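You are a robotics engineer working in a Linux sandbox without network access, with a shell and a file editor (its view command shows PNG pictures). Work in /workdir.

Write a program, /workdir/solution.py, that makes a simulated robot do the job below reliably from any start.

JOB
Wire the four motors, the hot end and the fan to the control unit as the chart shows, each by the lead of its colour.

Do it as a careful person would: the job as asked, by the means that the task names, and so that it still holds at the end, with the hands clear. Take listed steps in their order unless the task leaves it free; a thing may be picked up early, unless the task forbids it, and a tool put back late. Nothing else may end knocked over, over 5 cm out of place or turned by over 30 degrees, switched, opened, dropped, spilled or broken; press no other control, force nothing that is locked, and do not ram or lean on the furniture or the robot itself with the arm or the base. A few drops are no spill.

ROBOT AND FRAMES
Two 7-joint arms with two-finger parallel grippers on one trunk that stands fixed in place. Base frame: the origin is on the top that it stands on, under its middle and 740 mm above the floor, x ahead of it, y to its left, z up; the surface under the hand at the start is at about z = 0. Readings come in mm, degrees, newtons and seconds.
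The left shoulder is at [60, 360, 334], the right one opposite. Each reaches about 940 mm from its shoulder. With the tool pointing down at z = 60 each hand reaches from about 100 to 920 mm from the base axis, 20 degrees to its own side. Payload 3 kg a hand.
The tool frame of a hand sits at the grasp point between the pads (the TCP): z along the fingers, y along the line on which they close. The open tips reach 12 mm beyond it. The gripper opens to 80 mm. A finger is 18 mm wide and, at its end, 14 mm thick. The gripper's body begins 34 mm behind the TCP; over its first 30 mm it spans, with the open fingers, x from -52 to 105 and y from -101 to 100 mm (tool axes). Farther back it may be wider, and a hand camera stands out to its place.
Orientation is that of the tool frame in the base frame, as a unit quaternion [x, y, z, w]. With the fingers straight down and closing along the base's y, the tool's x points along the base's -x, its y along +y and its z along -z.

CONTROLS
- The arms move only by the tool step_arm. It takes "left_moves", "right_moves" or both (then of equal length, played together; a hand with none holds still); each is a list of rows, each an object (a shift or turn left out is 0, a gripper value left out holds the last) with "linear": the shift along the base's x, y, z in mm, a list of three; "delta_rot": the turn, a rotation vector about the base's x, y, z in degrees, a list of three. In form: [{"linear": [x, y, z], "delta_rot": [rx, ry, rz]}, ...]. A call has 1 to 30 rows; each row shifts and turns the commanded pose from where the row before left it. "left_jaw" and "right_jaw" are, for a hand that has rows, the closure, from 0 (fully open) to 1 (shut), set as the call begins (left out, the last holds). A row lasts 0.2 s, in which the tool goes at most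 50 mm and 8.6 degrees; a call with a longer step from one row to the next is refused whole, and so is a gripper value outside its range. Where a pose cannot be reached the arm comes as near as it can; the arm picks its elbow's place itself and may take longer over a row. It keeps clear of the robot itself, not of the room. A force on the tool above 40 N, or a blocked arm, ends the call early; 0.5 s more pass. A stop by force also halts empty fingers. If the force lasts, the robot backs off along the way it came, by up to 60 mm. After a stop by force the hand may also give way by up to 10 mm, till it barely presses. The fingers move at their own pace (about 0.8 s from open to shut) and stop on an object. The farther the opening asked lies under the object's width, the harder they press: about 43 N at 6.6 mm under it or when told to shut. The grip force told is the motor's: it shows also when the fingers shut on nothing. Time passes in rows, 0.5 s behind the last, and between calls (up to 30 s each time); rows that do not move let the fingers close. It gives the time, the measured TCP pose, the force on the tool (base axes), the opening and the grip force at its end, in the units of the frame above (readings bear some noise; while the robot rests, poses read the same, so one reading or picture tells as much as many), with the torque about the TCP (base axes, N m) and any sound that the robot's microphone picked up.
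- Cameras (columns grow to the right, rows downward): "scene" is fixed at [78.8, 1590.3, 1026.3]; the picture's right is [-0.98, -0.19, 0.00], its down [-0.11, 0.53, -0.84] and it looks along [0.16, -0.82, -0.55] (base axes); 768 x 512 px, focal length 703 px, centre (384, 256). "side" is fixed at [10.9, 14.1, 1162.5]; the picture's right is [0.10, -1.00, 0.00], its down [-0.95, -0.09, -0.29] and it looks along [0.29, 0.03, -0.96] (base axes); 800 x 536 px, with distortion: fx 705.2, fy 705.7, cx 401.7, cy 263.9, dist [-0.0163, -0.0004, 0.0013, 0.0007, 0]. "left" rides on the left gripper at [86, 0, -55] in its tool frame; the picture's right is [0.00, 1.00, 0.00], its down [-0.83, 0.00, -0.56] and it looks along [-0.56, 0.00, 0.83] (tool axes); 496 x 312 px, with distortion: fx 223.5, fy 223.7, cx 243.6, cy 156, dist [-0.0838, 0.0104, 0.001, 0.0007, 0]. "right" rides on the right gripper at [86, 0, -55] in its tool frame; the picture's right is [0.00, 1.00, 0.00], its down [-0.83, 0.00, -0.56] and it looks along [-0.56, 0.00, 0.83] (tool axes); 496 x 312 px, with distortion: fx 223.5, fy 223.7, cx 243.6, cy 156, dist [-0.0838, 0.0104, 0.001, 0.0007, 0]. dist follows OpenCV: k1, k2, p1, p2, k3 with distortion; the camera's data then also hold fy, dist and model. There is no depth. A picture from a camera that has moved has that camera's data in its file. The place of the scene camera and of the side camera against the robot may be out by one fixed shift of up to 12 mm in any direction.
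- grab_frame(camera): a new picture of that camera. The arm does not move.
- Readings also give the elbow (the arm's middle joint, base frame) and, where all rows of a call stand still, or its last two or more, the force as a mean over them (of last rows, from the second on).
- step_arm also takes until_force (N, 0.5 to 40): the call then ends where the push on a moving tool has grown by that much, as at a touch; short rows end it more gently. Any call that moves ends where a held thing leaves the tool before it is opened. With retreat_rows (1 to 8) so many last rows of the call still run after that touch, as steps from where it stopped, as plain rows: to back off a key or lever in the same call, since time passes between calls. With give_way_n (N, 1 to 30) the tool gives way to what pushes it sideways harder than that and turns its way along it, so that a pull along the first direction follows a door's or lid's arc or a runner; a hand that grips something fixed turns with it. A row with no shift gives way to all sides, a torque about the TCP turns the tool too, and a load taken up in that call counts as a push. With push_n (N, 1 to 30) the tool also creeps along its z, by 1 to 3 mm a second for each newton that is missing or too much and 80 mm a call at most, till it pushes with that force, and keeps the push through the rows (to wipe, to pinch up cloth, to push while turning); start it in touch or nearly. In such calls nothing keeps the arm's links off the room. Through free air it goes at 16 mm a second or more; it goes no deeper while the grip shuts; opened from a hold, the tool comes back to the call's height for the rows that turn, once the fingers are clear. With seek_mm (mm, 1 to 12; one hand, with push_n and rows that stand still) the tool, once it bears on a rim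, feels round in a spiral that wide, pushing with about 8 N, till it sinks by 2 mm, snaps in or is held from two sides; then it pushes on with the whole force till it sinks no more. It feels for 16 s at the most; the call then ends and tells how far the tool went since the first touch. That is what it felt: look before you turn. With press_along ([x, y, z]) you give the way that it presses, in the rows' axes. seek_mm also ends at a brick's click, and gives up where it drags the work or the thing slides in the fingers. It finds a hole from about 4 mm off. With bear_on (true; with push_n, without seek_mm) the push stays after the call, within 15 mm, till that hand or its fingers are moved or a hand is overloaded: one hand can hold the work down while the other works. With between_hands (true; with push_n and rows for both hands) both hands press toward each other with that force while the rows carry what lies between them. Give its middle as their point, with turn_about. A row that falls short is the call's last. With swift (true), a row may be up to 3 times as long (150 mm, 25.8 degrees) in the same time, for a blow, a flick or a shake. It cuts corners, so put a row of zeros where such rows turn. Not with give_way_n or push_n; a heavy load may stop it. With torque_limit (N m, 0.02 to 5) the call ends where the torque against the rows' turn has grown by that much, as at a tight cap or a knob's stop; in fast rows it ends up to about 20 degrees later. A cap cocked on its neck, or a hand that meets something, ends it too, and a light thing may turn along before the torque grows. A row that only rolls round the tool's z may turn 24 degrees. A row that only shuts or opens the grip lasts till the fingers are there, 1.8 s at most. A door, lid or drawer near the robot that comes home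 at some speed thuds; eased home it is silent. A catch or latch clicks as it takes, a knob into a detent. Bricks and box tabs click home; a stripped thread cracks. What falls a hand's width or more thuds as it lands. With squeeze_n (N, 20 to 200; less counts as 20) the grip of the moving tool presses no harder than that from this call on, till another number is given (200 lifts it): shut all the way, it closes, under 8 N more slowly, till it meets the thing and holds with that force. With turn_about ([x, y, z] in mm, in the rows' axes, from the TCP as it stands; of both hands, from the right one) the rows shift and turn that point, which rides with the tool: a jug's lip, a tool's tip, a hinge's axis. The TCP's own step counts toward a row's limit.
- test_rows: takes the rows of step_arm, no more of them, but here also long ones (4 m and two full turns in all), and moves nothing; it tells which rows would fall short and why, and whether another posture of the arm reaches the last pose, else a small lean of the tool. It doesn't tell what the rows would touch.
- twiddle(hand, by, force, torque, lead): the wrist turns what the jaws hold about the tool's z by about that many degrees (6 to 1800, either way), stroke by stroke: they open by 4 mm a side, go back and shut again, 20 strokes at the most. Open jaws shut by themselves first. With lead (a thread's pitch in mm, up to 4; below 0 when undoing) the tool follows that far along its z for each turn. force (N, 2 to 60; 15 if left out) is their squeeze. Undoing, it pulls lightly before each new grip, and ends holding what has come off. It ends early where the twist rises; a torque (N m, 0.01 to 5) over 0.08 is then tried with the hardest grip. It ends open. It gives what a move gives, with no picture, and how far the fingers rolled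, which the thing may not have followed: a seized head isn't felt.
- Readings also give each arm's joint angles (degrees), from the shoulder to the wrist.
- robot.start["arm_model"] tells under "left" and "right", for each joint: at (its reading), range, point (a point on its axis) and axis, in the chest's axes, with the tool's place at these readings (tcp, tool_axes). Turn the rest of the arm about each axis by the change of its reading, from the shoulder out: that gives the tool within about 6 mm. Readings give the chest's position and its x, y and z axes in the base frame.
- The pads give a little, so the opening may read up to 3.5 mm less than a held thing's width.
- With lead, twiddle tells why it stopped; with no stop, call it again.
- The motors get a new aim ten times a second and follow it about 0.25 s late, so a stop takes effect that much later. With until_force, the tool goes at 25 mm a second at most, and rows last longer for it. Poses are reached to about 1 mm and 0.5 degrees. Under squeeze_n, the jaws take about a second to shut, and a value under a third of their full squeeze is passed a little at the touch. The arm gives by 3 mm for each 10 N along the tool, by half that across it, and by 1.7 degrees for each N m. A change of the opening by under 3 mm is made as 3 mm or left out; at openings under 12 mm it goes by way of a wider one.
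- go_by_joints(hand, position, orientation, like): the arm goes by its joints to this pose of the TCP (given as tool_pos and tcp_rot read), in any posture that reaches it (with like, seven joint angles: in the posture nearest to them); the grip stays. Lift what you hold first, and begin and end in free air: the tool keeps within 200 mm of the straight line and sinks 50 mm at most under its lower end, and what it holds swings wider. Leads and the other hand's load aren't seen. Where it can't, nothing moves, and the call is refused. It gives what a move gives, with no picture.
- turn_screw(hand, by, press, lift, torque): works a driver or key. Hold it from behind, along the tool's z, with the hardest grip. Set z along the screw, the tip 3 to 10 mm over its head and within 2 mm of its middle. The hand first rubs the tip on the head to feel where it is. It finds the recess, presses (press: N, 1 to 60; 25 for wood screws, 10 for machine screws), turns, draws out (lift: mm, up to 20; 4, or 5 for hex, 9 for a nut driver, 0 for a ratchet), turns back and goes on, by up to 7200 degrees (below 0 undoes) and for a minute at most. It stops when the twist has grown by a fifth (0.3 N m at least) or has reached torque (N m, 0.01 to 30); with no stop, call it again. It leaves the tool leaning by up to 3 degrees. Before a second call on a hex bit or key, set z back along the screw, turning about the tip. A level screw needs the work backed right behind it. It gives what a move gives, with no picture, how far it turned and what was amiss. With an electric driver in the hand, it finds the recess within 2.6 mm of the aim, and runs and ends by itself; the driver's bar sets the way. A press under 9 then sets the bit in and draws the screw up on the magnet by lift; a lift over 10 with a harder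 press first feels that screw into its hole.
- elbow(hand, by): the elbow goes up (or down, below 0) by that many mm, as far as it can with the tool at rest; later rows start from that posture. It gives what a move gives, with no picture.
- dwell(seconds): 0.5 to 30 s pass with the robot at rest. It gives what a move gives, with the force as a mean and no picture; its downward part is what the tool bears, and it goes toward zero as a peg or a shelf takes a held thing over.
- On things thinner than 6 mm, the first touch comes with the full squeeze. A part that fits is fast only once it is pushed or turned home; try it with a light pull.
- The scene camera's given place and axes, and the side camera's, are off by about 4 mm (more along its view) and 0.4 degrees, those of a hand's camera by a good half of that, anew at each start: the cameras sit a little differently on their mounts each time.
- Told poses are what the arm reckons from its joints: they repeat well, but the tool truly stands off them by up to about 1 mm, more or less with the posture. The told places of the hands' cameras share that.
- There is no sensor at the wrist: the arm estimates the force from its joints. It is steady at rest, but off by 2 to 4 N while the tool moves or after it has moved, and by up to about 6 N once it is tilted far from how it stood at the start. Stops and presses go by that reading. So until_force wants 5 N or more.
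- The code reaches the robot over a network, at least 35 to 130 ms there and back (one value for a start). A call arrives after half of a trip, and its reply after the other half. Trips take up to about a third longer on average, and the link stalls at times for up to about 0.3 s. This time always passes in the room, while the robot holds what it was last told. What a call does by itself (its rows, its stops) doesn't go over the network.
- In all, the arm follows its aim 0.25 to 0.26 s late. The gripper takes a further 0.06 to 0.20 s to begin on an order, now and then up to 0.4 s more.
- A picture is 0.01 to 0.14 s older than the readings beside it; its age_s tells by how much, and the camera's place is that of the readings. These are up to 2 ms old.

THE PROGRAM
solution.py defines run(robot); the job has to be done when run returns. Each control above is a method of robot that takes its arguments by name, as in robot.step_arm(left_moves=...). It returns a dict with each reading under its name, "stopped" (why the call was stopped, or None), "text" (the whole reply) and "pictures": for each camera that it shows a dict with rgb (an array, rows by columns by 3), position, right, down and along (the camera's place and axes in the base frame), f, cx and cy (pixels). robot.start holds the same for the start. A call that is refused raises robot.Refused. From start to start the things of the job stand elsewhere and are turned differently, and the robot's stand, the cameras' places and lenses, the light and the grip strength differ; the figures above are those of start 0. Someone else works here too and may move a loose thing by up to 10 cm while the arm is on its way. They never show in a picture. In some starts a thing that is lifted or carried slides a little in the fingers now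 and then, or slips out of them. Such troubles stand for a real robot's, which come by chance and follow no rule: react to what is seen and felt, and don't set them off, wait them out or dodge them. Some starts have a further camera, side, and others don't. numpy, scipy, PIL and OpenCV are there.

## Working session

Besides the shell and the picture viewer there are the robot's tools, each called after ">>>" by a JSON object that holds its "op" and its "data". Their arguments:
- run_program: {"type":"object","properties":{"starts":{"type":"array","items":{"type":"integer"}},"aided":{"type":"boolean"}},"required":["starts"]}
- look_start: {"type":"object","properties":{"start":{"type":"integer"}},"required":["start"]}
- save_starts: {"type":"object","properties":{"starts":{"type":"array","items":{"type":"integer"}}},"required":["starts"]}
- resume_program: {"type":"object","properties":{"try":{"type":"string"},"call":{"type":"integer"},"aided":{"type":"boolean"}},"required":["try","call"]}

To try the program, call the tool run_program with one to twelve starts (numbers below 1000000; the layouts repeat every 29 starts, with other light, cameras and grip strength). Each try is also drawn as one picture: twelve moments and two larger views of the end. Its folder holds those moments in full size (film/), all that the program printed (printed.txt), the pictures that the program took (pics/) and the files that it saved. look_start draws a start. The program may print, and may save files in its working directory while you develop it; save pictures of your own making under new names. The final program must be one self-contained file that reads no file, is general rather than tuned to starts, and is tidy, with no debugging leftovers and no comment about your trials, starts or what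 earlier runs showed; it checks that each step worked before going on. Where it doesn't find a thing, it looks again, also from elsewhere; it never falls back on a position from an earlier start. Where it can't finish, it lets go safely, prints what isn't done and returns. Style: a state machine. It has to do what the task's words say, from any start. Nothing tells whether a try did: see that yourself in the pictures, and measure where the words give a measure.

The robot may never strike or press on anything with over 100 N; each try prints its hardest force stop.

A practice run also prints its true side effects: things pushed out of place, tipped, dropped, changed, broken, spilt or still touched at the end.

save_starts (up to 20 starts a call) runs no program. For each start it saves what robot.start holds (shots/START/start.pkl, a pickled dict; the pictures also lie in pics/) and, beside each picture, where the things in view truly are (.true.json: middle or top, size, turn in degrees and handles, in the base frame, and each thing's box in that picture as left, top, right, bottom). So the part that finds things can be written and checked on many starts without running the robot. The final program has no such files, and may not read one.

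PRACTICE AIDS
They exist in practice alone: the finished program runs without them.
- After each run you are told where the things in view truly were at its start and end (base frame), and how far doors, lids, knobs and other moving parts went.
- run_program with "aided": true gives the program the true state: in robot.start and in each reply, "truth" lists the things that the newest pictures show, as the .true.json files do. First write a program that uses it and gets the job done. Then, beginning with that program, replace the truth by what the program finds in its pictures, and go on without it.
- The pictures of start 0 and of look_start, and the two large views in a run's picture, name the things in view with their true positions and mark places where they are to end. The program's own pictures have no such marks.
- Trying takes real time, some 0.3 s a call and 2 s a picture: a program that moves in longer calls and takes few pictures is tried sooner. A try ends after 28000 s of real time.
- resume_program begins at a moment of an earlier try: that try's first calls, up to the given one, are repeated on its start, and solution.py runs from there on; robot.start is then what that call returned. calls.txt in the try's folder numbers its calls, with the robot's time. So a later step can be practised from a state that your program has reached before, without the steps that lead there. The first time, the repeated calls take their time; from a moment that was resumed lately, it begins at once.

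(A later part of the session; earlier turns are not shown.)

```bash
cd /workdir && cat dev/parts/30_view.py dev/parts/32_fit.py dev/parts/34_plugs.py dev/parts/36_survey.py dev/parts/debug.py
```

```text
# --------------------------------------------------------------------------- seeing

class View:
    """A hand camera's picture, white-balanced, and the map from the room into it."""

    def __init__(self, picture, shift=0.0):
        self.origin = np.array(picture['position']) + shift
        self.axes = np.array([picture['right'], picture['down'], picture['along']])
        self.focus = np.array([picture['f'], picture.get('fy', picture['f'])])
        self.centre = np.array([picture['cx'], picture['cy']])
        self.dist = picture.get('dist', [0] * 5)
        rgb = picture['rgb'].astype(np.float32) + 1
        pixels = rgb[::4, ::4].reshape(-1, 3)
        grey = pixels[(pixels.min(1) > 0.7 * pixels.max(1)) & (pixels.max(1) < 240)]
        cast = np.median(grey / grey.mean(1, keepdims=True), axis=0) if len(grey) else 1
        self.rgb = (rgb / cast).astype(np.float32)
        self.white = self.rgb.min(2)
        hue = cv2.cvtColor(self.rgb / 255, cv2.COLOR_RGB2HSV)[..., 0]
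        off = abs(unwrap(hue - np.array([wire.hue for wire in CHART.values()])[:, None, None]))
        strength = np.clip((self.rgb.max(2) - self.white) / (self.rgb.max(2) + 20) - 0.1, 0, 1)
        self.tints = dict(zip(COLOURS, ((off == off.min(0)) * (off < 25) * strength).astype(np.float32)))
        # Glare shifts the hue of a plug's band, so bands are matched more loosely than cables.
        self.bands = dict(zip(COLOURS, ((off < 38) * strength).astype(np.float32)))
        self.size = np.array(self.white.shape[::-1])
        self.finger_row = self.centre[1] + 0.26 * self.focus[1]

    def project(self, points):
        local = (points - self.origin) @ self.axes.T
        depth = np.maximum(local[..., 2], 1e-3)
        x, y = (np.clip(local[..., k] / depth, -1.8, 1.8) for k in (0, 1))
        k1, k2, p1, p2, k3 = self.dist
        r2 = x * x + y * y
        gain = 1 + r2 * (k1 + r2 * (k2 + r2 * k3))
        bent = np.stack([x * gain + 2 * p1 * x * y + p2 * (r2 + 2 * x * x),
                         y * gain + p1 * (r2 + 2 * y * y) + 2 * p2 * x * y], -1)
        return bent * self.focus + self.centre

    def shows(self, points):
        """Which points lie in the picture, clear of the part that the fingers may hide?"""
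        pixel = self.project(points)
        return ((pixel > 2) & (pixel < [self.size[0] - 3, self.finger_row])).all(-1)

    def sample(self, image, points):
        """The image's values at a two-dimensional array of points in the room."""
        pixel = self.project(points).astype(np.float32)
        return cv2.remap(image, pixel[..., 0], pixel[..., 1], cv2.INTER_LINEAR, borderMode=cv2.BORDER_REPLICATE)


def spot_unit(view):
    """Find the control unit by its row of white labels. Gives (match from 0 to 1, Rig)."""
    cell, top = 2.0, 59.0
    x, y = np.meshgrid(np.arange(4, 70, cell), np.arange(-104, 105, cell), indexing='ij')
    labels = (abs(x - 21.5) < 11.5) & (abs(y) < 96) & (abs((y % 32) - 16) < 15)
    template = cv2.GaussianBlur(labels.astype(np.float32), (0, 0), 0.8)
    xs, ys = np.arange(-250, 250, cell), np.arange(-450, 450, cell)
    grid = lattice(xs, ys, [top]).reshape(len(xs), len(ys), 3)
    best = (0.0, None)
    for yaw in range(-12, 13, 2):
        points = grid @ turn(yaw).T + at_height(view.origin, 0)
        flat = np.where(view.shows(points), view.sample(view.white, points), 120).astype(np.float32)
        match = cv2.matchTemplate(flat, template, cv2.TM_CCOEFF_NORMED)
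        row, column = np.unravel_index(match.argmax(), match.shape)
        if match[row, column] > best[0]:
            origin = points[row, column] - turn(yaw) @ [x[0, 0], y[0, 0], 0]
            best = (float(match[row, column]), Rig(origin[0], origin[1], yaw))
    return best


def edges(*lines):
    """Points along lines, each given as (one end, other end, the way to its bright side)."""
    points, ways = [], []
    for start, end, way in lines:
        count = max(2, int(np.linalg.norm(np.subtract(end, start)) / 1.5))
        points += list(np.linspace(start, end, count))
        ways += [way] * count
    return np.array([points, ways], float)


def mirrored(model):
    """An edge model together with its mirror image in y."""
    return np.concatenate([model, model * [1, -1, 1]], axis=1)


def edge_match(view, image, model, places, axes, blur, scale=40.0):
    """How well the model's edges show in the image, for each of many poses of the model.
    In a colour image any change counts, whichever side is the brighter."""
    points = places[:, None] + model[0] @ axes.transpose(0, 2, 1)
    ways = model[1] @ axes.transpose(0, 2, 1)
    rays = points - view.origin
    distance = np.linalg.norm(rays, axis=2, keepdims=True)
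    across = np.sqrt(np.maximum(1 - ((rays * ways).sum(2, keepdims=True) / distance) ** 2, 0.1))
    step = ways * blur * distance / view.focus[0] / across
    rise = view.sample(image, points + step) - view.sample(image, points - step)
    if rise.ndim == 3:
        rise = np.linalg.norm(rise, axis=2)
    return (rise / (abs(rise) + scale)).mean(1)


def search(score, guess, spread, rounds=12, count=300):
    """Maximise score(candidates, blur) near guess, from a coarse blur to a fine one."""
    random = np.random.default_rng(0)
    mean, scatter = np.array(guess, float), np.diag(np.square(spread))
    for blur in np.geomspace(3.0, 0.9, rounds):
        candidates = random.multivariate_normal(mean, scatter, count)
        best = candidates[np.argsort(score(candidates, blur))[-count // 8:]]
        mean, scatter = best.mean(0), 0.85 * np.cov(best.T) + 0.3 * scatter
    return mean, float(score(mean[None], 1.2)[0])


def fit_mount(shots):
    """How far a hand's camera sits off its told place, in the tool frame. It is judged by the
    pads of the wide open jaws in shots (view, the tool's place, the tool's axes)."""
    y = 40 + 9.3
    pads = mirrored(edges(([9, y, -4], [9, y, 9], [0, 1, 0]),
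                          ([8, y - 1, -5], [-8, y - 1, -5], [0, 1, 0]),
                          ([9, y - 8, 10.3], [9, y - 1, 10.3], [0, 0, 1])))

    def score(shifts, blur):
        return np.mean([edge_match(view, view.white, pads, tcp - shifts @ axes.T, axes[None], blur)
                        for view, tcp, axes in shots], axis=0)

    guesses = lattice([-3, 3], [0], [-3, 3])
    return max((search(score, guess, [2.5, 2.5, 2.5]) for guess in guesses), key=lambda found: found[1])[0]


def turns(yaws, pitches=0.0, rolls=0.0):
    """As turn, for arrays of angles."""
    angles = np.stack(np.broadcast_arrays(yaws, -pitches, rolls), -1)
    return Rotation.from_euler('ZYX', angles, degrees=True).as_matrix()


def fit_rig(views, rig):
    """Refine the rig's place on the rims of the empty sockets. Gives (match, Rig)."""
    rims = []
    for wire in CHART.values():
        y, z = wire.tongue / 2 + 0.8, 3.0
        rim = mirrored(edges(([0, y, 1 - z], [0, y, z - 1], [0, 1, 0]), ([0, 1, z], [0, y - 1, z], [0, 0, 1]),
                             ([0, 1, -z], [0, y - 1, -z], [0, 0, -1]),
                             ([0, 11, -7], [0, 11, 7], [0, -1, 0])))
        rims += [rim + [[[0, place, SOCKET_Z]], [[0, 0, 0]]] for place in (wire.device, wire.unit)]
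    rims = np.concatenate(rims, axis=1)
    seen = [rims[:, view.shows(rig.world(rims[0])) & (abs(rig.local(view.origin)[1] - rims[0, :, 1]) < 130)]
            for view in views]

    def score(poses, blur):
        return np.mean([edge_match(view, view.white, model, poses * [1, 1, 0], turns(poses[:, 2]), blur)
                        for view, model in zip(views, seen)], axis=0)

    place, match = search(score, [*rig.origin[:2], rig.yaw], [3, 4, 1])
    return match, Rig(*place)


Plug = namedtuple('Plug', 'colour p yaw match pitch roll', defaults=(0.0, 0.0))
PLUG_OUTLINE = lattice(np.arange(-12, 21, 4), [-8, 0, 8], [0])


def evenly(signs):
    """A mean over the last axis that is low where any one of the signs is missing."""
    return np.exp(np.log(np.clip(signs, 0.01, 1)).mean(-1))


def distinct(plugs):
    """The best of these sightings first, without repeats of the same plug."""
    kept = []
    for plug in sorted(plugs, key=lambda plug: -plug.match):
        if all(span(plug.p, other.p) > (28 if plug.colour == other.colour else 12) for other in kept):
            kept.append(plug)
    return kept


def spot_plugs(view, middle, reach, colours=COLOURS):
    """Plugs on the table within reach (x, y) of middle: a pale body, a band, a cable behind."""
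    xs, ys = (np.arange(m - r - 30, m + r + 30) for m, r in zip(middle, reach))
    tops = lattice(xs, ys, [2 * PLUG_Z]).reshape(len(xs), len(ys), 3)
    white = view.sample(view.white, tops)
    shown = view.shows(tops)
    pale = cv2.dilate(cv2.blur(white, (7, 7)), np.ones((15, 15))) > 1.12 * cv2.blur(white, (61, 61))
    usable = np.zeros_like(pale)
    usable[30:-30:2, 30:-30:2] = (pale & ndimage.minimum_filter(shown, 21))[30:-30:2, 30:-30:2]
    yaws = np.arange(-180, 180, 10.0)
    spin = turns(yaws)[:, :2, :2]

    def probe(image, cells, points):
        """The image at points given from the band's middle, for every cell and yaw."""
        offsets = np.rint(np.einsum('aij,pj->api', spin, points)).astype(int)
        return image[cells[:, 0, None, None] + offsets[..., 0], cells[:, 1, None, None] + offsets[..., 1]]

    plugs = []
    for colour in colours:
        stripe = view.sample(view.bands[colour], tops)
        tint = cv2.dilate(view.sample(view.tints[colour], tops), np.ones((5, 5)))
        cells = np.argwhere(usable & (stripe > 0.06))
        if not len(cells):
            continue
        table = np.median(probe(white, cells, lattice([0, 8, 16, 24], [-15, 15])), axis=2, keepdims=True)
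        body = evenly(probe(white, cells, np.vstack([lattice([8, 13], [-5, 0, 5]), [[18, 0], [23, 0]]])) / table - 1)
        band = evenly(probe(stripe, cells, lattice([0], [-6, -2, 2, 6]))
                      - probe(stripe, cells, lattice([8], [-6, -2, 2, 6])).mean(2, keepdims=True))
        cable = evenly(probe(tint, cells, lattice([-12, -17, -22], [0])))
        runs_on = probe(tint, cells, np.array([22 * ahead(a)[:2] for a in range(-110, 111, 20)])).max(2)
        match = np.cbrt(body * band * cable) * (cable > 0.04) * (1 - 0.5 * np.minimum(runs_on / cable, 1))
        while match.max() > 0.1:
            cell, way = np.unravel_index(match.argmax(), match.shape)
            p = at_height(tops[tuple(cells[cell])], PLUG_Z) + 6.5 * ahead(yaws[way])
            plugs.append(Plug(colour, p, yaws[way], float(match.max())))
            match[np.hypot(*(cells - cells[cell]).T) < 26] = 0
    return distinct(plugs)


def spot_again(view, plug, period=360):
    """A plug as a closer view shows it, or None. With a period of 180 it may point either way."""
    for seen in spot_plugs(view, plug.p[:2], (25, 25), [plug.colour]):
        slant = (seen.yaw - plug.yaw + 90) % period - 90
        if abs(slant) < 40:
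            return seen._replace(yaw=plug.yaw + slant)
    return None


def spot_cable(view, place):
    """A place on a lead, moved sideways to where a view from behind shows the lead; or None."""
    shifts = np.arange(-14, 15.0)
    points = place.p + lattice(np.arange(-8, 9, 2), shifts, [0]).reshape(-1, len(shifts), 3) @ turn(place.yaw).T
    profile = view.sample(view.tints[place.colour], points).mean(0)
    if profile.max() < 0.08:
        return None
    return place._replace(p=place.p + np.average(shifts, weights=profile ** 2) * ahead(place.yaw + 90))


# A plug's edges in its own frame, as seen from behind and above: the pale body's and the band's.
BODY_EDGES = mirrored(edges(
    ([-9.7, 0.8, 5.5], [-9.7, 7, 5.5], [-1, 0, 0]), ([-3.1, 0.8, 5.5], [-3.1, 7, 5.5], [1, 0, 0]),
    ([-1, 8, 5.5], [11, 8, 5.5], [0, -1, 0]), ([-12, 8, -4.5], [-12, 8, 4.5], [0, -1, 0]),
    ([-12, 4, -5.3], [-12, 7.1, -5.3], [0, 0, 1]), ([-12, 4.5, -5.3], [-12, 6.5, -5.3], [0, 0, 1]),
    ([19.1, 0.4, 1.8], [19.1, 3.5, 1.8], [-1, 0, 0]), ([19.1, 1, 1.8], [19.1, 3, 1.8], [-1, 0, 0])))
BAND_EDGES = mirrored(edges(
    ([-9.5, 0.8, 5.5], [-9.5, 7, 5.5], [1, 0, 0]), ([-3.2, 0.8, 5.5], [-3.2, 7, 5.5], [-1, 0, 0]),
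    ([-9, 8.1, 5.5], [-4, 8.1, 5.5], [0, -1, 0]), ([-19, 3.1, 0], [-13, 3.1, 0], [0, -1, 0])))


def plug_match(view, colour, places, axes, blur):
    return (0.6 * edge_match(view, view.white, BODY_EDGES, places, axes, blur)
            + 0.4 * edge_match(view, view.bands[colour], BAND_EDGES, places, axes, blur, scale=0.15))


def fit_plug(views, plug, shape=(1, 1, 1)):
    """Refine a plug's pose from views taken behind and above it. If it does not seem to lie
    flat, try the shape that it has when it stands on its edge."""
    def score(poses, blur):
        axes, rise = turns(*poses[:, 3:].T) * shape, poses[:, 2] - PLUG_Z * shape[2]
        lean = np.square(poses[:, 4:] / 75).sum(1) + np.square(rise / np.where(rise < 0, 15, 50))
        return np.mean([plug_match(view, plug.colour, poses[:, :3], axes, blur) for view in views], 0) - lean

    found, match = search(score, [*plug.p, plug.yaw, 0, 0], [2.5, 2.5, 1.5, 6, 6, 6], rounds=16)
    fits = [Plug(plug.colour, found[:3], found[3], match, *found[4:])]
    if match < 0.45 and shape[1] == 1:
        fits.append(fit_plug(views, plug, shape=(1, 11 / 16, 16 / 11)))
    return max(fits, key=lambda fit: fit.match)


def most_beyond(image, sense):
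    """For each pixel, the image's highest value in an arc a little below (1) or above (-1) it."""
    down, right = np.mgrid[-21:22, -21:22]
    reach = np.hypot(down, right)
    arc = (reach > 14) & (reach < 21.5) & (sense * down > 0.42 * reach)
    return cv2.dilate(image, arc.astype(np.uint8), borderValue=0)


def spot_hanging(views, plug):
    """A plug that hangs near this one: where all views show a lead's colour coming to a thick end."""
    places = plug.p + lattice(*[np.arange(-110, 111, 2.5)] * 3).reshape(89 * 89, 89, 3)
    signs = []
    for view in views:
        blob = cv2.GaussianBlur(view.bands[plug.colour], (0, 0), 2.2)
        ends = (blob - most_beyond(blob, 1)) * np.minimum(most_beyond(view.tints[plug.colour], -1) / 0.2, 1)
        signs.append(view.sample(ends, places) * view.shows(places))
    match = evenly(np.stack(signs, -1))
    return plug._replace(p=places.reshape(-1, 3)[match.argmax()] - 6.4 * UP, match=float(match.max()))


def fit_hanging(views, plug):
    """Refine a hanging plug's pose. It may lean to a side as well, which the jaws will put right."""
    def score(poses, blur):
        places, axes = poses[:, :3], turns(poses[:, 3], poses[:, 4]) @ turns(poses[:, 5])
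        doubt = np.square((poses[:, 3:] - [plug.yaw, -90, 0]) / 200).sum(1)
        return np.mean([0.65 * edge_match(view, view.bands[plug.colour], BAND_EDGES, places, axes, blur, scale=0.15)
                        + 0.35 * edge_match(view, view.rgb, BODY_EDGES, places, axes, blur) for view in views], 0) - doubt

    found, match = search(score, [*plug.p, plug.yaw, plug.pitch, 0], [3, 3, 2, 15, 15, 15], rounds=20, count=400)
    return Plug(plug.colour, found[:3], found[3], match, found[4], found[5])


def fit_seated(view, colour, seat, yaw):
    """A plug at its socket, found by how far it stands out and how it is cocked."""
    poses = lattice(np.arange(-12, 2, 0.5), np.arange(-2, 2.1, 0.5), [-1.5, -0.5], [-4, -2, 0, 2, 4])
    places = seat + poses[:, :3] @ turn(yaw).T
    matches = plug_match(view, colour, places, turns(yaw + poses[:, 3]), 1.2)
    return Plug(colour, places[matches.argmax()], yaw, matches.max())


# What shows of a plug between the pads: the band's edges, and the two ends against the room.
HELD_BAND = mirrored(edges(([-9.6, 0.7, 5.5], [-9.6, 6.5, 5.5], [1, 0, 0]), ([-3.2, 0.7, 5.5], [-3.2, 6.5, 5.5], [-1, 0, 0]),
                           ([-17, 3.1, 0], [-13, 3.4, 0], [0, -1, 0])))
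HELD_ENDS = mirrored(edges(([-12, 4, -5.3], [-12, 7, -5.3], [0, 0, 1]), ([-12, 4.7, -5.3], [-12, 6.3, -5.3], [0, 0, 1]),
                           ([11.8, 4.6, 5.5], [11.8, 6.8, 5.5], [1, 0, 0]), ([19.1, 0.5, 1.8], [19.1, 3, 1.8], [1, 0, 0])))


def fit_held(view, held, tcp, frame):
    """A held plug's pose in the hand's upright frame (x ahead, z up), from the last one known.
    One picture tells little about the depth, so the plug is taken to have kept that."""
    ray = (tcp + frame @ held.p - view.origin) @ frame
    ray /= np.linalg.norm(ray)

    def score(poses, blur):
        places, axes = tcp + poses[:, :3] @ frame.T, frame @ turns(poses[:, 3], poses[:, 4])
        doubt = (np.square([(poses[:, :3] - held.p) @ ray / 8, poses[:, 1] / 12, poses[:, 3] / 40]).sum(0)
                 + 0.06 * np.tanh(abs(poses[:, 4] - held.pitch) / 8))
        return (0.6 * edge_match(view, view.bands[held.colour], HELD_BAND, places, axes, blur, scale=0.15)
                + 0.4 * edge_match(view, view.rgb, HELD_ENDS, places, axes, blur) - doubt)

    found, match = search(score, [*held.p, 0, held.pitch], [2.5, 0.7, 2.5, 1.5, 7], rounds=18, count=400)
    return Plug(held.colour, found[:3], found[3], match, found[4])


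class Survey:
    """The leads as overview pictures show them: cables as points, loose plugs, seated plugs."""

    def __init__(self, views, rig, seated):
        self.views, self.rig = views, rig
        xs, ys = np.arange(-390, 160, 2.0), np.arange(-610, 611, 2.0)
        local = lattice(xs, ys, [3]).reshape(len(xs), len(ys), 3)
        grid = rig.world(local)
        ranges = np.array([np.where(view.shows(grid), np.linalg.norm(grid - view.origin, axis=2), np.inf)
                           for view in views])
        table = np.isfinite(ranges.min(0)) & ((local[..., 0] < -4) | (abs(local[..., 1]) > rig.HALF_LENGTH + 10))
        tints = np.array([np.choose(ranges.argmin(0), [view.sample(view.tints[colour], grid) for view in views])
                          for colour in COLOURS])
        self.cables, self.breaks, self.obstacles = {}, {}, {}
        for colour, tint in zip(COLOURS, tints):
            pieces, _ = ndimage.label(table & (tint > 0.1) & (tint == tints.max(0)), np.ones((3, 3)))
            lengths = np.array([0] + [2 * np.hypot(*pieces[box].shape) for box in ndimage.find_objects(pieces)])
            cable = lengths[pieces] > 14
            eyes = np.array([view.origin for view in views])[ranges.argmin(0)[cable]]
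            self.cables[colour] = self.raised(grid[cable], eyes, [end for end in ENDS if (colour, end) in seated], colour)
            self.breaks[colour] = max((lengths > 32).sum() - 1, 0)      # where other leads lie over it
        sightings = distinct([plug for view in views
                              for plug in spot_plugs(view, (rig.origin[0] - 130, view.origin[1]), (250, 400))
                              if plug.match > 0.17 and not self.is_at_socket(view, plug)])
        self.plugs = {colour: [plug for plug in sightings if plug.colour == colour][:3] for colour in COLOURS}

    def raised(self, points, eyes, ends, colour):
        """A cable's points, slid up along their lines of sight where it rises to a socket."""
        for end in ends:
            distance = np.linalg.norm((points - self.rig.seat(colour, end))[:, :2], axis=1)
            z = np.maximum(np.interp(distance, [45, 130], [SOCKET_Z, 0]), points[:, 2])
            points = eyes + (points - eyes) * ((eyes[:, 2] - z) / (eyes[:, 2] - points[:, 2]))[:, None]
        return points

    def is_at_socket(self, view, plug):
        """Is this sighting a plug in one of its sockets, mistaken for one on the table?"""
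        raised = view.origin + (plug.p - view.origin) * (view.origin[2] - SOCKET_Z) / (view.origin[2] - PLUG_Z)
        return abs(unwrap(plug.yaw - self.rig.yaw)) < 40 and any(
            span(raised, self.rig.seat(plug.colour, end)) < 14 for end in ENDS)

    def shows_empty(self, colour, end):
        """Is the place in front of this socket in view, without the band of its plug?"""
        shifts = lattice(np.arange(-4, 5), np.arange(-4, 5), [0])[:, None]
        band = self.rig.seat(colour, end) + (shifts + lattice([-6.4], [-5, 0, 5], [PLUG_Z])) @ self.rig.axes.T
        return max((view.sample(view.bands[colour], band).min(1).max()
                    for view in self.views if view.shows(band).all()), default=1) < 0.16

    def stations(self, colour, start, distances):
        """Follow a cable from start. Gives (distance, the place there as a plug that points back)."""
        points = np.vstack([start, self.cables[colour]])
        tree = cKDTree(points[:, :2])
        along = dijkstra(tree.sparse_distance_matrix(tree, 22), indices=0)
        for distance in distances:
            near, far = (points[abs(along - distance - offset) < 4] for offset in (-8, 8))
            if len(near) and len(far):
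                near, far = near.mean(0), far.mean(0)
                yield distance, Plug(colour, (near + far) / 2, bearing(near - far), 1)

    def room(self, points, colour, cables=COLOURS):
        """The distance, up to 60, from the points to the other leads' plugs and to these of their cables."""
        if (colour, cables) not in self.obstacles:
            things = [np.full((1, 3), 1e4)]
            for other in COLOURS:
                if other != colour:
                    things += [plug.p + PLUG_OUTLINE @ turn(plug.yaw).T for plug in self.plugs[other]]
                    things += [self.cables[other]] * (other in cables)
            self.obstacles[colour, cables] = cKDTree(np.vstack(things)[:, :2])
        return min(60.0, self.obstacles[colour, cables].query(np.reshape(points, (-1, 3))[:, :2])[0].min())


import pickle, time
_n=[0]; _t0=time.time()
np.set_printoptions(precision=1,suppress=True,linewidth=220,legacy='1.25')
def dump(arm, r, tag):
    d={'pic':r['pictures'][arm.name],'truth':r.get('truth'),'hand':arm.name,'tag':tag,'mount':arm.mount,'rig':arm.rig and (*arm.rig.origin[:2],arm.rig.yaw),
       'state':{k:v for k,v in arm.reading.items() if k not in('pictures','truth','arm_model')}}
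    pickle.dump(d,open(f'd{_n[0]:03d}_{tag}.pkl','wb')); _n[0]+=1
def show(arm,tag):
    l=arm.reading; p=arm.pose
    print('   ',tag,p.p,round(p.yaw,1),round(p.tilt,1),'F',arm.read('ft_force'),'w',arm.read('width'),(l['stopped'] or '')[:50],l.get('heard',''))
def log(job,name):
    if name in('survey','recover','finish','inspect'): print(name,'t',max(a.reading['time_s'] for a in job.arms.values()),'real',round(time.time()-_t0),'d',_n[0],'seated',len(job.seated))
import builtins
_log=open('log.txt','w')
def print(*a):
    builtins.print(*a,file=_log,flush=True)
    if a and isinstance(a[0],str) and not a[0].startswith((' ','survey','recover','inspect')): builtins.print(*a)
def why(self,poses,margin=4.0,j=None):
    j=self.posture(poses[0]) if j is None else j; last=j
    if j is None: return ('start',poses[0])
    for pose in [poses[0]]+self.steps(poses[0],poses[1:],45):
        j=self.follow(j,pose)
        if j is None: return ('ik',pose.p.round(),round(pose.yaw),round(pose.tilt),round(span(pose.p,self.shoulder)),last.round())
        if not self.is_free(j,margin):
            nb=self.neighbour; self.neighbour=np.zeros((0,4)); k=self.is_free(j,margin); self.neighbour=nb
            return ('other arm' if k else 'hit',self.rig.local(pose.p).round(),round(pose.yaw),round(pose.tilt),self.rig.local(self.chain(j)[2][3]).round(),j.round())
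        last=j
```

```bash
cd /workdir && dev/build.sh && python dev/t_kin.py 2>&1 | cut -c1-220 | head -90; cat dev/sumr.sh dev/lg.sh dev/build.sh
```

```text
1572 solution.py
  carry2 -160 left yellow gap 44 apart 280 limit 3 IK right 25 [ 16. -39. -17. 171. -18.  41.  21.] [16, -39, -17, 171, -18, 41, 21] [46, 16, 13, 118, -5, 47, 62]
  carry3 -160 left yellow gap 48 apart 250 limit 3 IK right 19 [ 16. -39. -17. 171. -18.  41.  21.] [49, 0, -47, 168, 27, -1, -25] [45, 30, 10, 114, -9, 36, 61]
  carry2 -160 left orange gap 44 apart 280 limit 3  [7, -35, -36, 171, -30, 30, -1] [48, 27, 16, 101, -9, 53, 68]
  carry3 -160 left orange gap 48 apart 250 limit 3  [99, -4, -117, 166, 4, 0, -23] [48, 40, 13, 97, -12, 44, 66]
  home -160 left orange gap 48 apart 255 limit 3 IK right 25 [ 141.  -12. -161.  165.   -1.   -8.  -19.] [141, -12, -161, 165, -1, -8, -19]
  home -160 left orange gap 48 apart 258 limit 1000000000 IK right 25 [ 141.  -12. -161.  165.   -1.   -8.  -19.] [141, -12, -161, 165, -1, -8, -19]
  carry2 -160 left purple gap 44 apart 280 limit 3 IK right 25 [ 21. -35. -10. 171. -14.  36.  28.] [21, -35, -10, 171, -14, 36, 28] [45, 6, 9, 132, -1, 42, 55]
  carry3 -160 left purple gap 48 apart 250 limit 3 IK right 17 [ 21. -35. -10. 171. -14.  36.  28.] [11, 1, -11, 167, -33, 0, 34] [44, 22, 6, 128, -5, 30, 54]
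  carry2 -160 right yellow gap 43 apart 280 limit 4 IK right 25 [ 24. -45. -30. 170. -32.  44.  29.] [24, -45, -30, 170, -32, 44, 29] [45, 16, 14, 118, -5, 47, 62]
  carry3 -160 right yellow gap 48 apart 250 limit 3 IK right 13 [ 24. -45. -30. 170. -32.  44.  29.] [70, -1, -74, 169, 8, -1, -11] [45, 30, 11, 114, -9, 36, 61]
  home -160 right yellow gap 48 apart 255 limit 4 IK right 25 [ 150.   -3. -158.  169.   -8.   -4.   -0.] [150, -3, -158, 169, -8, -4, 0]
  home -160 right yellow gap 48 apart 258 limit 1000000000 IK right 25 [ 150.   -3. -158.  169.   -8.   -4.   -0.] [150, -3, -158, 169, -8, -4, 0]
  carry2 -160 right orange gap 43 apart 280 limit 5  [19, -41, -50, 169, -46, 36, 10] [50, 27, 14, 101, -8, 53, 67]
  carry3 -160 right orange gap 48 apart 250 limit 5  [93, -6, -116, 166, -16, 1, -8] [49, 40, 11, 97, -11, 44, 65]
  home -160 right orange gap 48 apart 255 limit 3 IK right 25 [ 136.  -10. -161.  165.  -20.   -5.   -5.] [136, -10, -161, 165, -20, -5, -5]
  home -160 right orange gap 48 apart 258 limit 1000000000 IK right 25 [ 136.  -10. -161.  165.  -20.   -5.   -5.] [136, -10, -161, 165, -20, -5, -5]
  carry2 -160 right purple gap 43 apart 280 limit 4 IK right 25 [ 29. -41. -20. 170. -25.  42.  37.] [29, -41, -20, 170, -25, 42, 37] [41, 6, 13, 132, -2, 42, 55]
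  carry3 -160 right purple gap 48 apart 250 limit 3 IK right 14 [ 29. -41. -20. 170. -25.  42.  37.] [30, 1, -28, 167, -30, -1, 32] [41, 22, 9, 128, -7, 30, 55]
  carry2 90 left red gap 43 apart 280 limit 3  [33, -30, -15, 171, -24, 29, 39] [39, -3, 10, 143, 1, 40, 48]
  carry3 90 left red gap 48 apart 250 limit 3  [27, 3, -16, 163, -39, 3, 50] [37, 16, 7, 139, -5, 25, 49]
  carry2 90 left green gap 43 apart 280 limit 4 IK left 25 [ 23. -46. -31. 170. -33.  45.  28.] [23, -46, -31, 170, -33, 45, 28] [46, 17, 14, 116, -5, 47, 63]
  carry3 90 left green gap 48 apart 250 limit 3 IK left 12 [ 23. -46. -31. 170. -33.  45.  28.] [79, -1, -85, 169, 6, -1, -12] [45, 32, 11, 112, -9, 37, 62]
  home 90 left green gap 48 apart 255 limit 4 IK left 25 [ 151.   -4. -160.  169.   -5.   -5.   -4.] [151, -4, -160, 169, -5, -5, -4]
  home 90 left green gap 48 apart 258 limit 1000000000 IK left 25 [ 151.   -4. -160.  169.   -5.   -5.   -4.] [151, -4, -160, 169, -5, -5, -4]
  carry2 90 left blue gap 43 apart 280 limit 4 IK left 25 [ 28. -42. -21. 170. -26.  42.  36.] [28, -42, -21, 170, -26, 42, 36] [42, 7, 13, 130, -2, 43, 56]
  carry3 90 left blue gap 48 apart 250 limit 3 IK left 14 [ 28. -42. -21. 170. -26.  42.  36.] [31, 1, -31, 168, -28, -1, 28] [41, 23, 9, 127, -7, 31, 56]
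  home 90 left blue gap 48 apart 255 limit 6  [23, 16, -21, 165, -22, -14, 25]
  carry2 90 left orange gap 44 apart 280 limit 4  [26, -28, -2, 170, -13, 27, 34] [45, -5, 2, 145, 0, 40, 47]
  carry3 90 left orange gap 48 apart 250 limit 4  [13, 4, 1, 162, -43, 4, 56] [43, 14, 1, 141, 0, 24, 44]
90 left purple
  view 0 70 gap 139 apart 421 limit 42  [32, 2, -7, 132, 90, 73, 47]
  view 0 -10 gap 287 apart 410 limit 29  [34, -9, -5, 145, 94, 68, 45]
  view 90 70 gap 226 apart 396 limit 30  [32, -6, -7, 129, 86, 73, 59]
  view 90 -10 gap 213 apart 344 limit 32  [34, -18, -4, 142, 89, 67, 58]
  view -90 70 gap 219 apart 485 limit 32  [31, 13, -7, 132, 94, 74, 37]
  view -90 -10 gap 368 apart 484 limit 29  [34, 3, -5, 145, 98, 71, 33]
  near gap 240 apart 469 limit 29  [41, -1, 2, 135, 104, 60, 45]
  catch gap 218 apart 347 limit 39  [44, 3, 4, 130, 107, 56, 45]
  over gap 161 apart 329 limit 10  [17, -44, -11, 112, -8, 112, 96] [44, -7, 5, 125, 97, 52, 64]
Pose(p=array([324.29, 387.06, 628.6 ]), yaw=90, tilt=0.0)
  top gap 1000000000 apart 0 limit 4 IK right 25 [ 41.  -5.  12. 112.  33.  53. 115.] [41, -5, 12, 112, 33, 53, 115]
  hanger gap 1000000000 apart 0 limit 3 IK right 22 [ 41.  -5.  12. 112.  33.  53. 115.] [29, -30, -5, 98, -3, 112, 113]
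  carry1 gap 98 apart 328 limit 10  [28, -32, -1, 119, 0, 93, 87] [32, -21, 1, 129, 26, 74, 79]
  carry2 90 left purple gap 44 apart 280 limit 11  [34, -10, 11, 153, -13, 29, 55] [41, -23, -13, 163, -8, 40, 35]
  carry3 90 left purple gap 48 apart 250 limit 11  [31, 12, 6, 147, -36, 14, 71] [43, 4, -16, 159, 4, 18, 24]
  home 90 left purple gap 48 apart 255 limit 27  [38, 22, -3, 143, -48, 8, 82]
  home 90 left purple gap 48 apart 258 limit 31  [34, 24, -1, 140, -45, 9, 78]
  unit 90 left purple gap 1000000000 apart 0 limit 16  [64, 16, -19, 142, -14, 15, 59]
  unit 90 left purple gap 1000000000 apart 0 limit 32  [62, 26, -17, 140, -12, 7, 59]
  unit 90 left purple gap 1000000000 apart 0 limit 34  [58, 27, -15, 137, -11, 9, 57]
  carry2 90 right red gap 44 apart 280 limit 5 IK left 25 [ 25. -30.  -4. 169. -12.  31.  34.] [25, -30, -4, 169, -12, 31, 34] [45, -3, 4, 143, 0, 40, 48]
  carry3 90 right red gap 48 apart 250 limit 3 IK left 4 [ 25. -30.  -4. 169. -12.  31.  34.] [11, 3, -1, 163, -43, 3, 53] [43, 16, 2, 139, -1, 25, 46]
  carry2 90 right green gap 44 apart 280 limit 3 IK left 25 [ 15. -39. -18. 171. -19.  41.  20.] [15, -39, -18, 171, -19, 41, 20] [46, 17, 14, 116, -5, 47, 63]
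  carry3 90 right green gap 48 apart 250 limit 3 IK left 18 [ 15. -39. -18. 171. -19.  41.  20.] [57, 0, -56, 168, 29, 0, -29] [46, 32, 10, 112, -9, 37, 62]
  carry2 90 right blue gap 44 apart 280 limit 5 IK left 25 [ 21. -36. -10. 169. -13.  39.  29.] [21, -36, -10, 169, -13, 39, 29] [45, 7, 10, 131, -2, 43, 56]
  carry3 90 right blue gap 48 apart 250 limit 3 IK left 18 [ 21. -36. -10. 169. -13.  39.  29.] [12, 1, -13, 168, -30, -1, 29] [44, 23, 7, 127, -5, 30, 55]
  carry2 90 right orange gap 43 apart 280 limit 4 hit right 22 [34, -28, -13, 170, -22, 29, 41] [38, -5, 9, 145, 1, 40, 46]
  carry3 90 right orange gap 48 apart 250 limit 5  [28, 4, -13, 162, -39, 4, 53] [36, 14, 7, 141, -4, 24, 46]
90 right purple
  view 0 70 gap 139 apart 421 limit 42  [32, 2, -7, 132, 90, 73, 47]
  view 0 -10 gap 287 apart 410 limit 29  [34, -9, -5, 145, 94, 68, 45]
  view 90 70 gap 226 apart 396 limit 30  [32, -6, -7, 129, 86, 73, 59]
  view 90 -10 gap 213 apart 344 limit 32  [34, -18, -4, 142, 89, 67, 58]
  view -90 70 gap 219 apart 485 limit 32  [31, 13, -7, 132, 94, 74, 37]
  view -90 -10 gap 368 apart 484 limit 29  [34, 3, -5, 145, 98, 71, 33]
  near gap 240 apart 469 limit 29  [41, -1, 2, 135, 104, 60, 45]
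  catch gap 218 apart 347 limit 39  [44, 3, 4, 130, 107, 56, 45]
  over gap 161 apart 329 limit 10  [17, -44, -11, 112, -8, 112, 96] [44, -7, 5, 125, 97, 52, 64]
Pose(p=array([ 324.29, -387.06,  628.6 ]), yaw=-90, tilt=0.0)
  top gap 1000000000 apart 0 limit 4 IK left 25 [ 41.  -5.  12. 112.  33.  53. 115.] [41, -5, 12, 112, 33, 53, 115]
  hanger gap 1000000000 apart 0 limit 3 IK left 22 [ 41.  -5.  12. 112.  33.  53. 115.] [29, -30, -5, 98, -3, 112, 113]
  carry1 gap 98 apart 328 limit 10  [28, -32, -1, 119, 0, 93, 87] [32, -21, 1, 129, 26, 74, 79]
  carry2 90 right purple gap 43 apart 280 limit 11  [40, -10, 4, 153, -15, 29, 57] [31, -23, -3, 163, -2, 39, 30]
  carry3 90 right purple gap 48 apart 250 limit 11  [37, 12, 0, 147, -33, 13, 68] [31, 4, -4, 159, 1, 18, 25]
  home 90 right purple gap 48 apart 255 limit 27  [43, 22, -8, 144, -42, 6, 78]
  home 90 right purple gap 48 apart 258 limit 30  [39, 23, -5, 141, -40, 7, 74]
  unit 90 right purple gap 1000000000 apart 0 limit 16  [52, 16, -9, 141, -23, 16, 65]
  unit 90 right purple gap 1000000000 apart 0 limit 33  [54, 25, -11, 139, -25, 9, 69]
  unit 90 right purple gap 1000000000 apart 0 limit 35  [51, 26, -9, 136, -24, 10, 66]
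#!/bin/bash
# one line a start: sumr.sh RUN
for d in /workdir/runs/$1_start*; do
  f=$d/log.txt
  echo "$(basename $d): $(grep '^finish' $f | cut -c8-60) | tasks $(grep -c '^  plan' $f) pull $(grep -c '^  plan.* pull' $f) sweep $(grep -c '^  plan.* sweep' $f) unplug $(grep -c unplugged $f) seek $(grep -c ' seek ' $f) press $(grep -c ' press ' $f) sq $(grep -c squared $f) fallback $(grep -c fallback $f) setbacks $(grep -c ^Setback $f) | $(tail -1 $f | cut -c1-60)"
done
#!/bin/bash
# compact log: lg.sh RUN_startS [grep pattern]
sed 's/Pose(p=array//g; s/array//g; s/stopped in row [0-9]* ([a-z]* hand): //; s/Grip(back=//; s/above=//; s/tilt=//g' /workdir/runs/$1/log.txt | sed 's/grasp \[[^]]*\] \[[^]]*\]/grasp/' | grep -v '^    open' | grep "${2:-.}" | cut -c1-${3:-150}
#!/bin/bash
cd /workdir
if [ "$1" = final ]; then cat dev/parts/[0-9]*.py | grep -v '#DBG$' | sed -E "s/\.look\('[a-z]+'\)/.look()/; s/def look\(self, tag=''\)/def look(self)/" > solution.py
else cat dev/parts/[0-9]*.py dev/parts/debug.py $1 > solution.py; fi
python -m py_compile solution.py && wc -l solution.py
```

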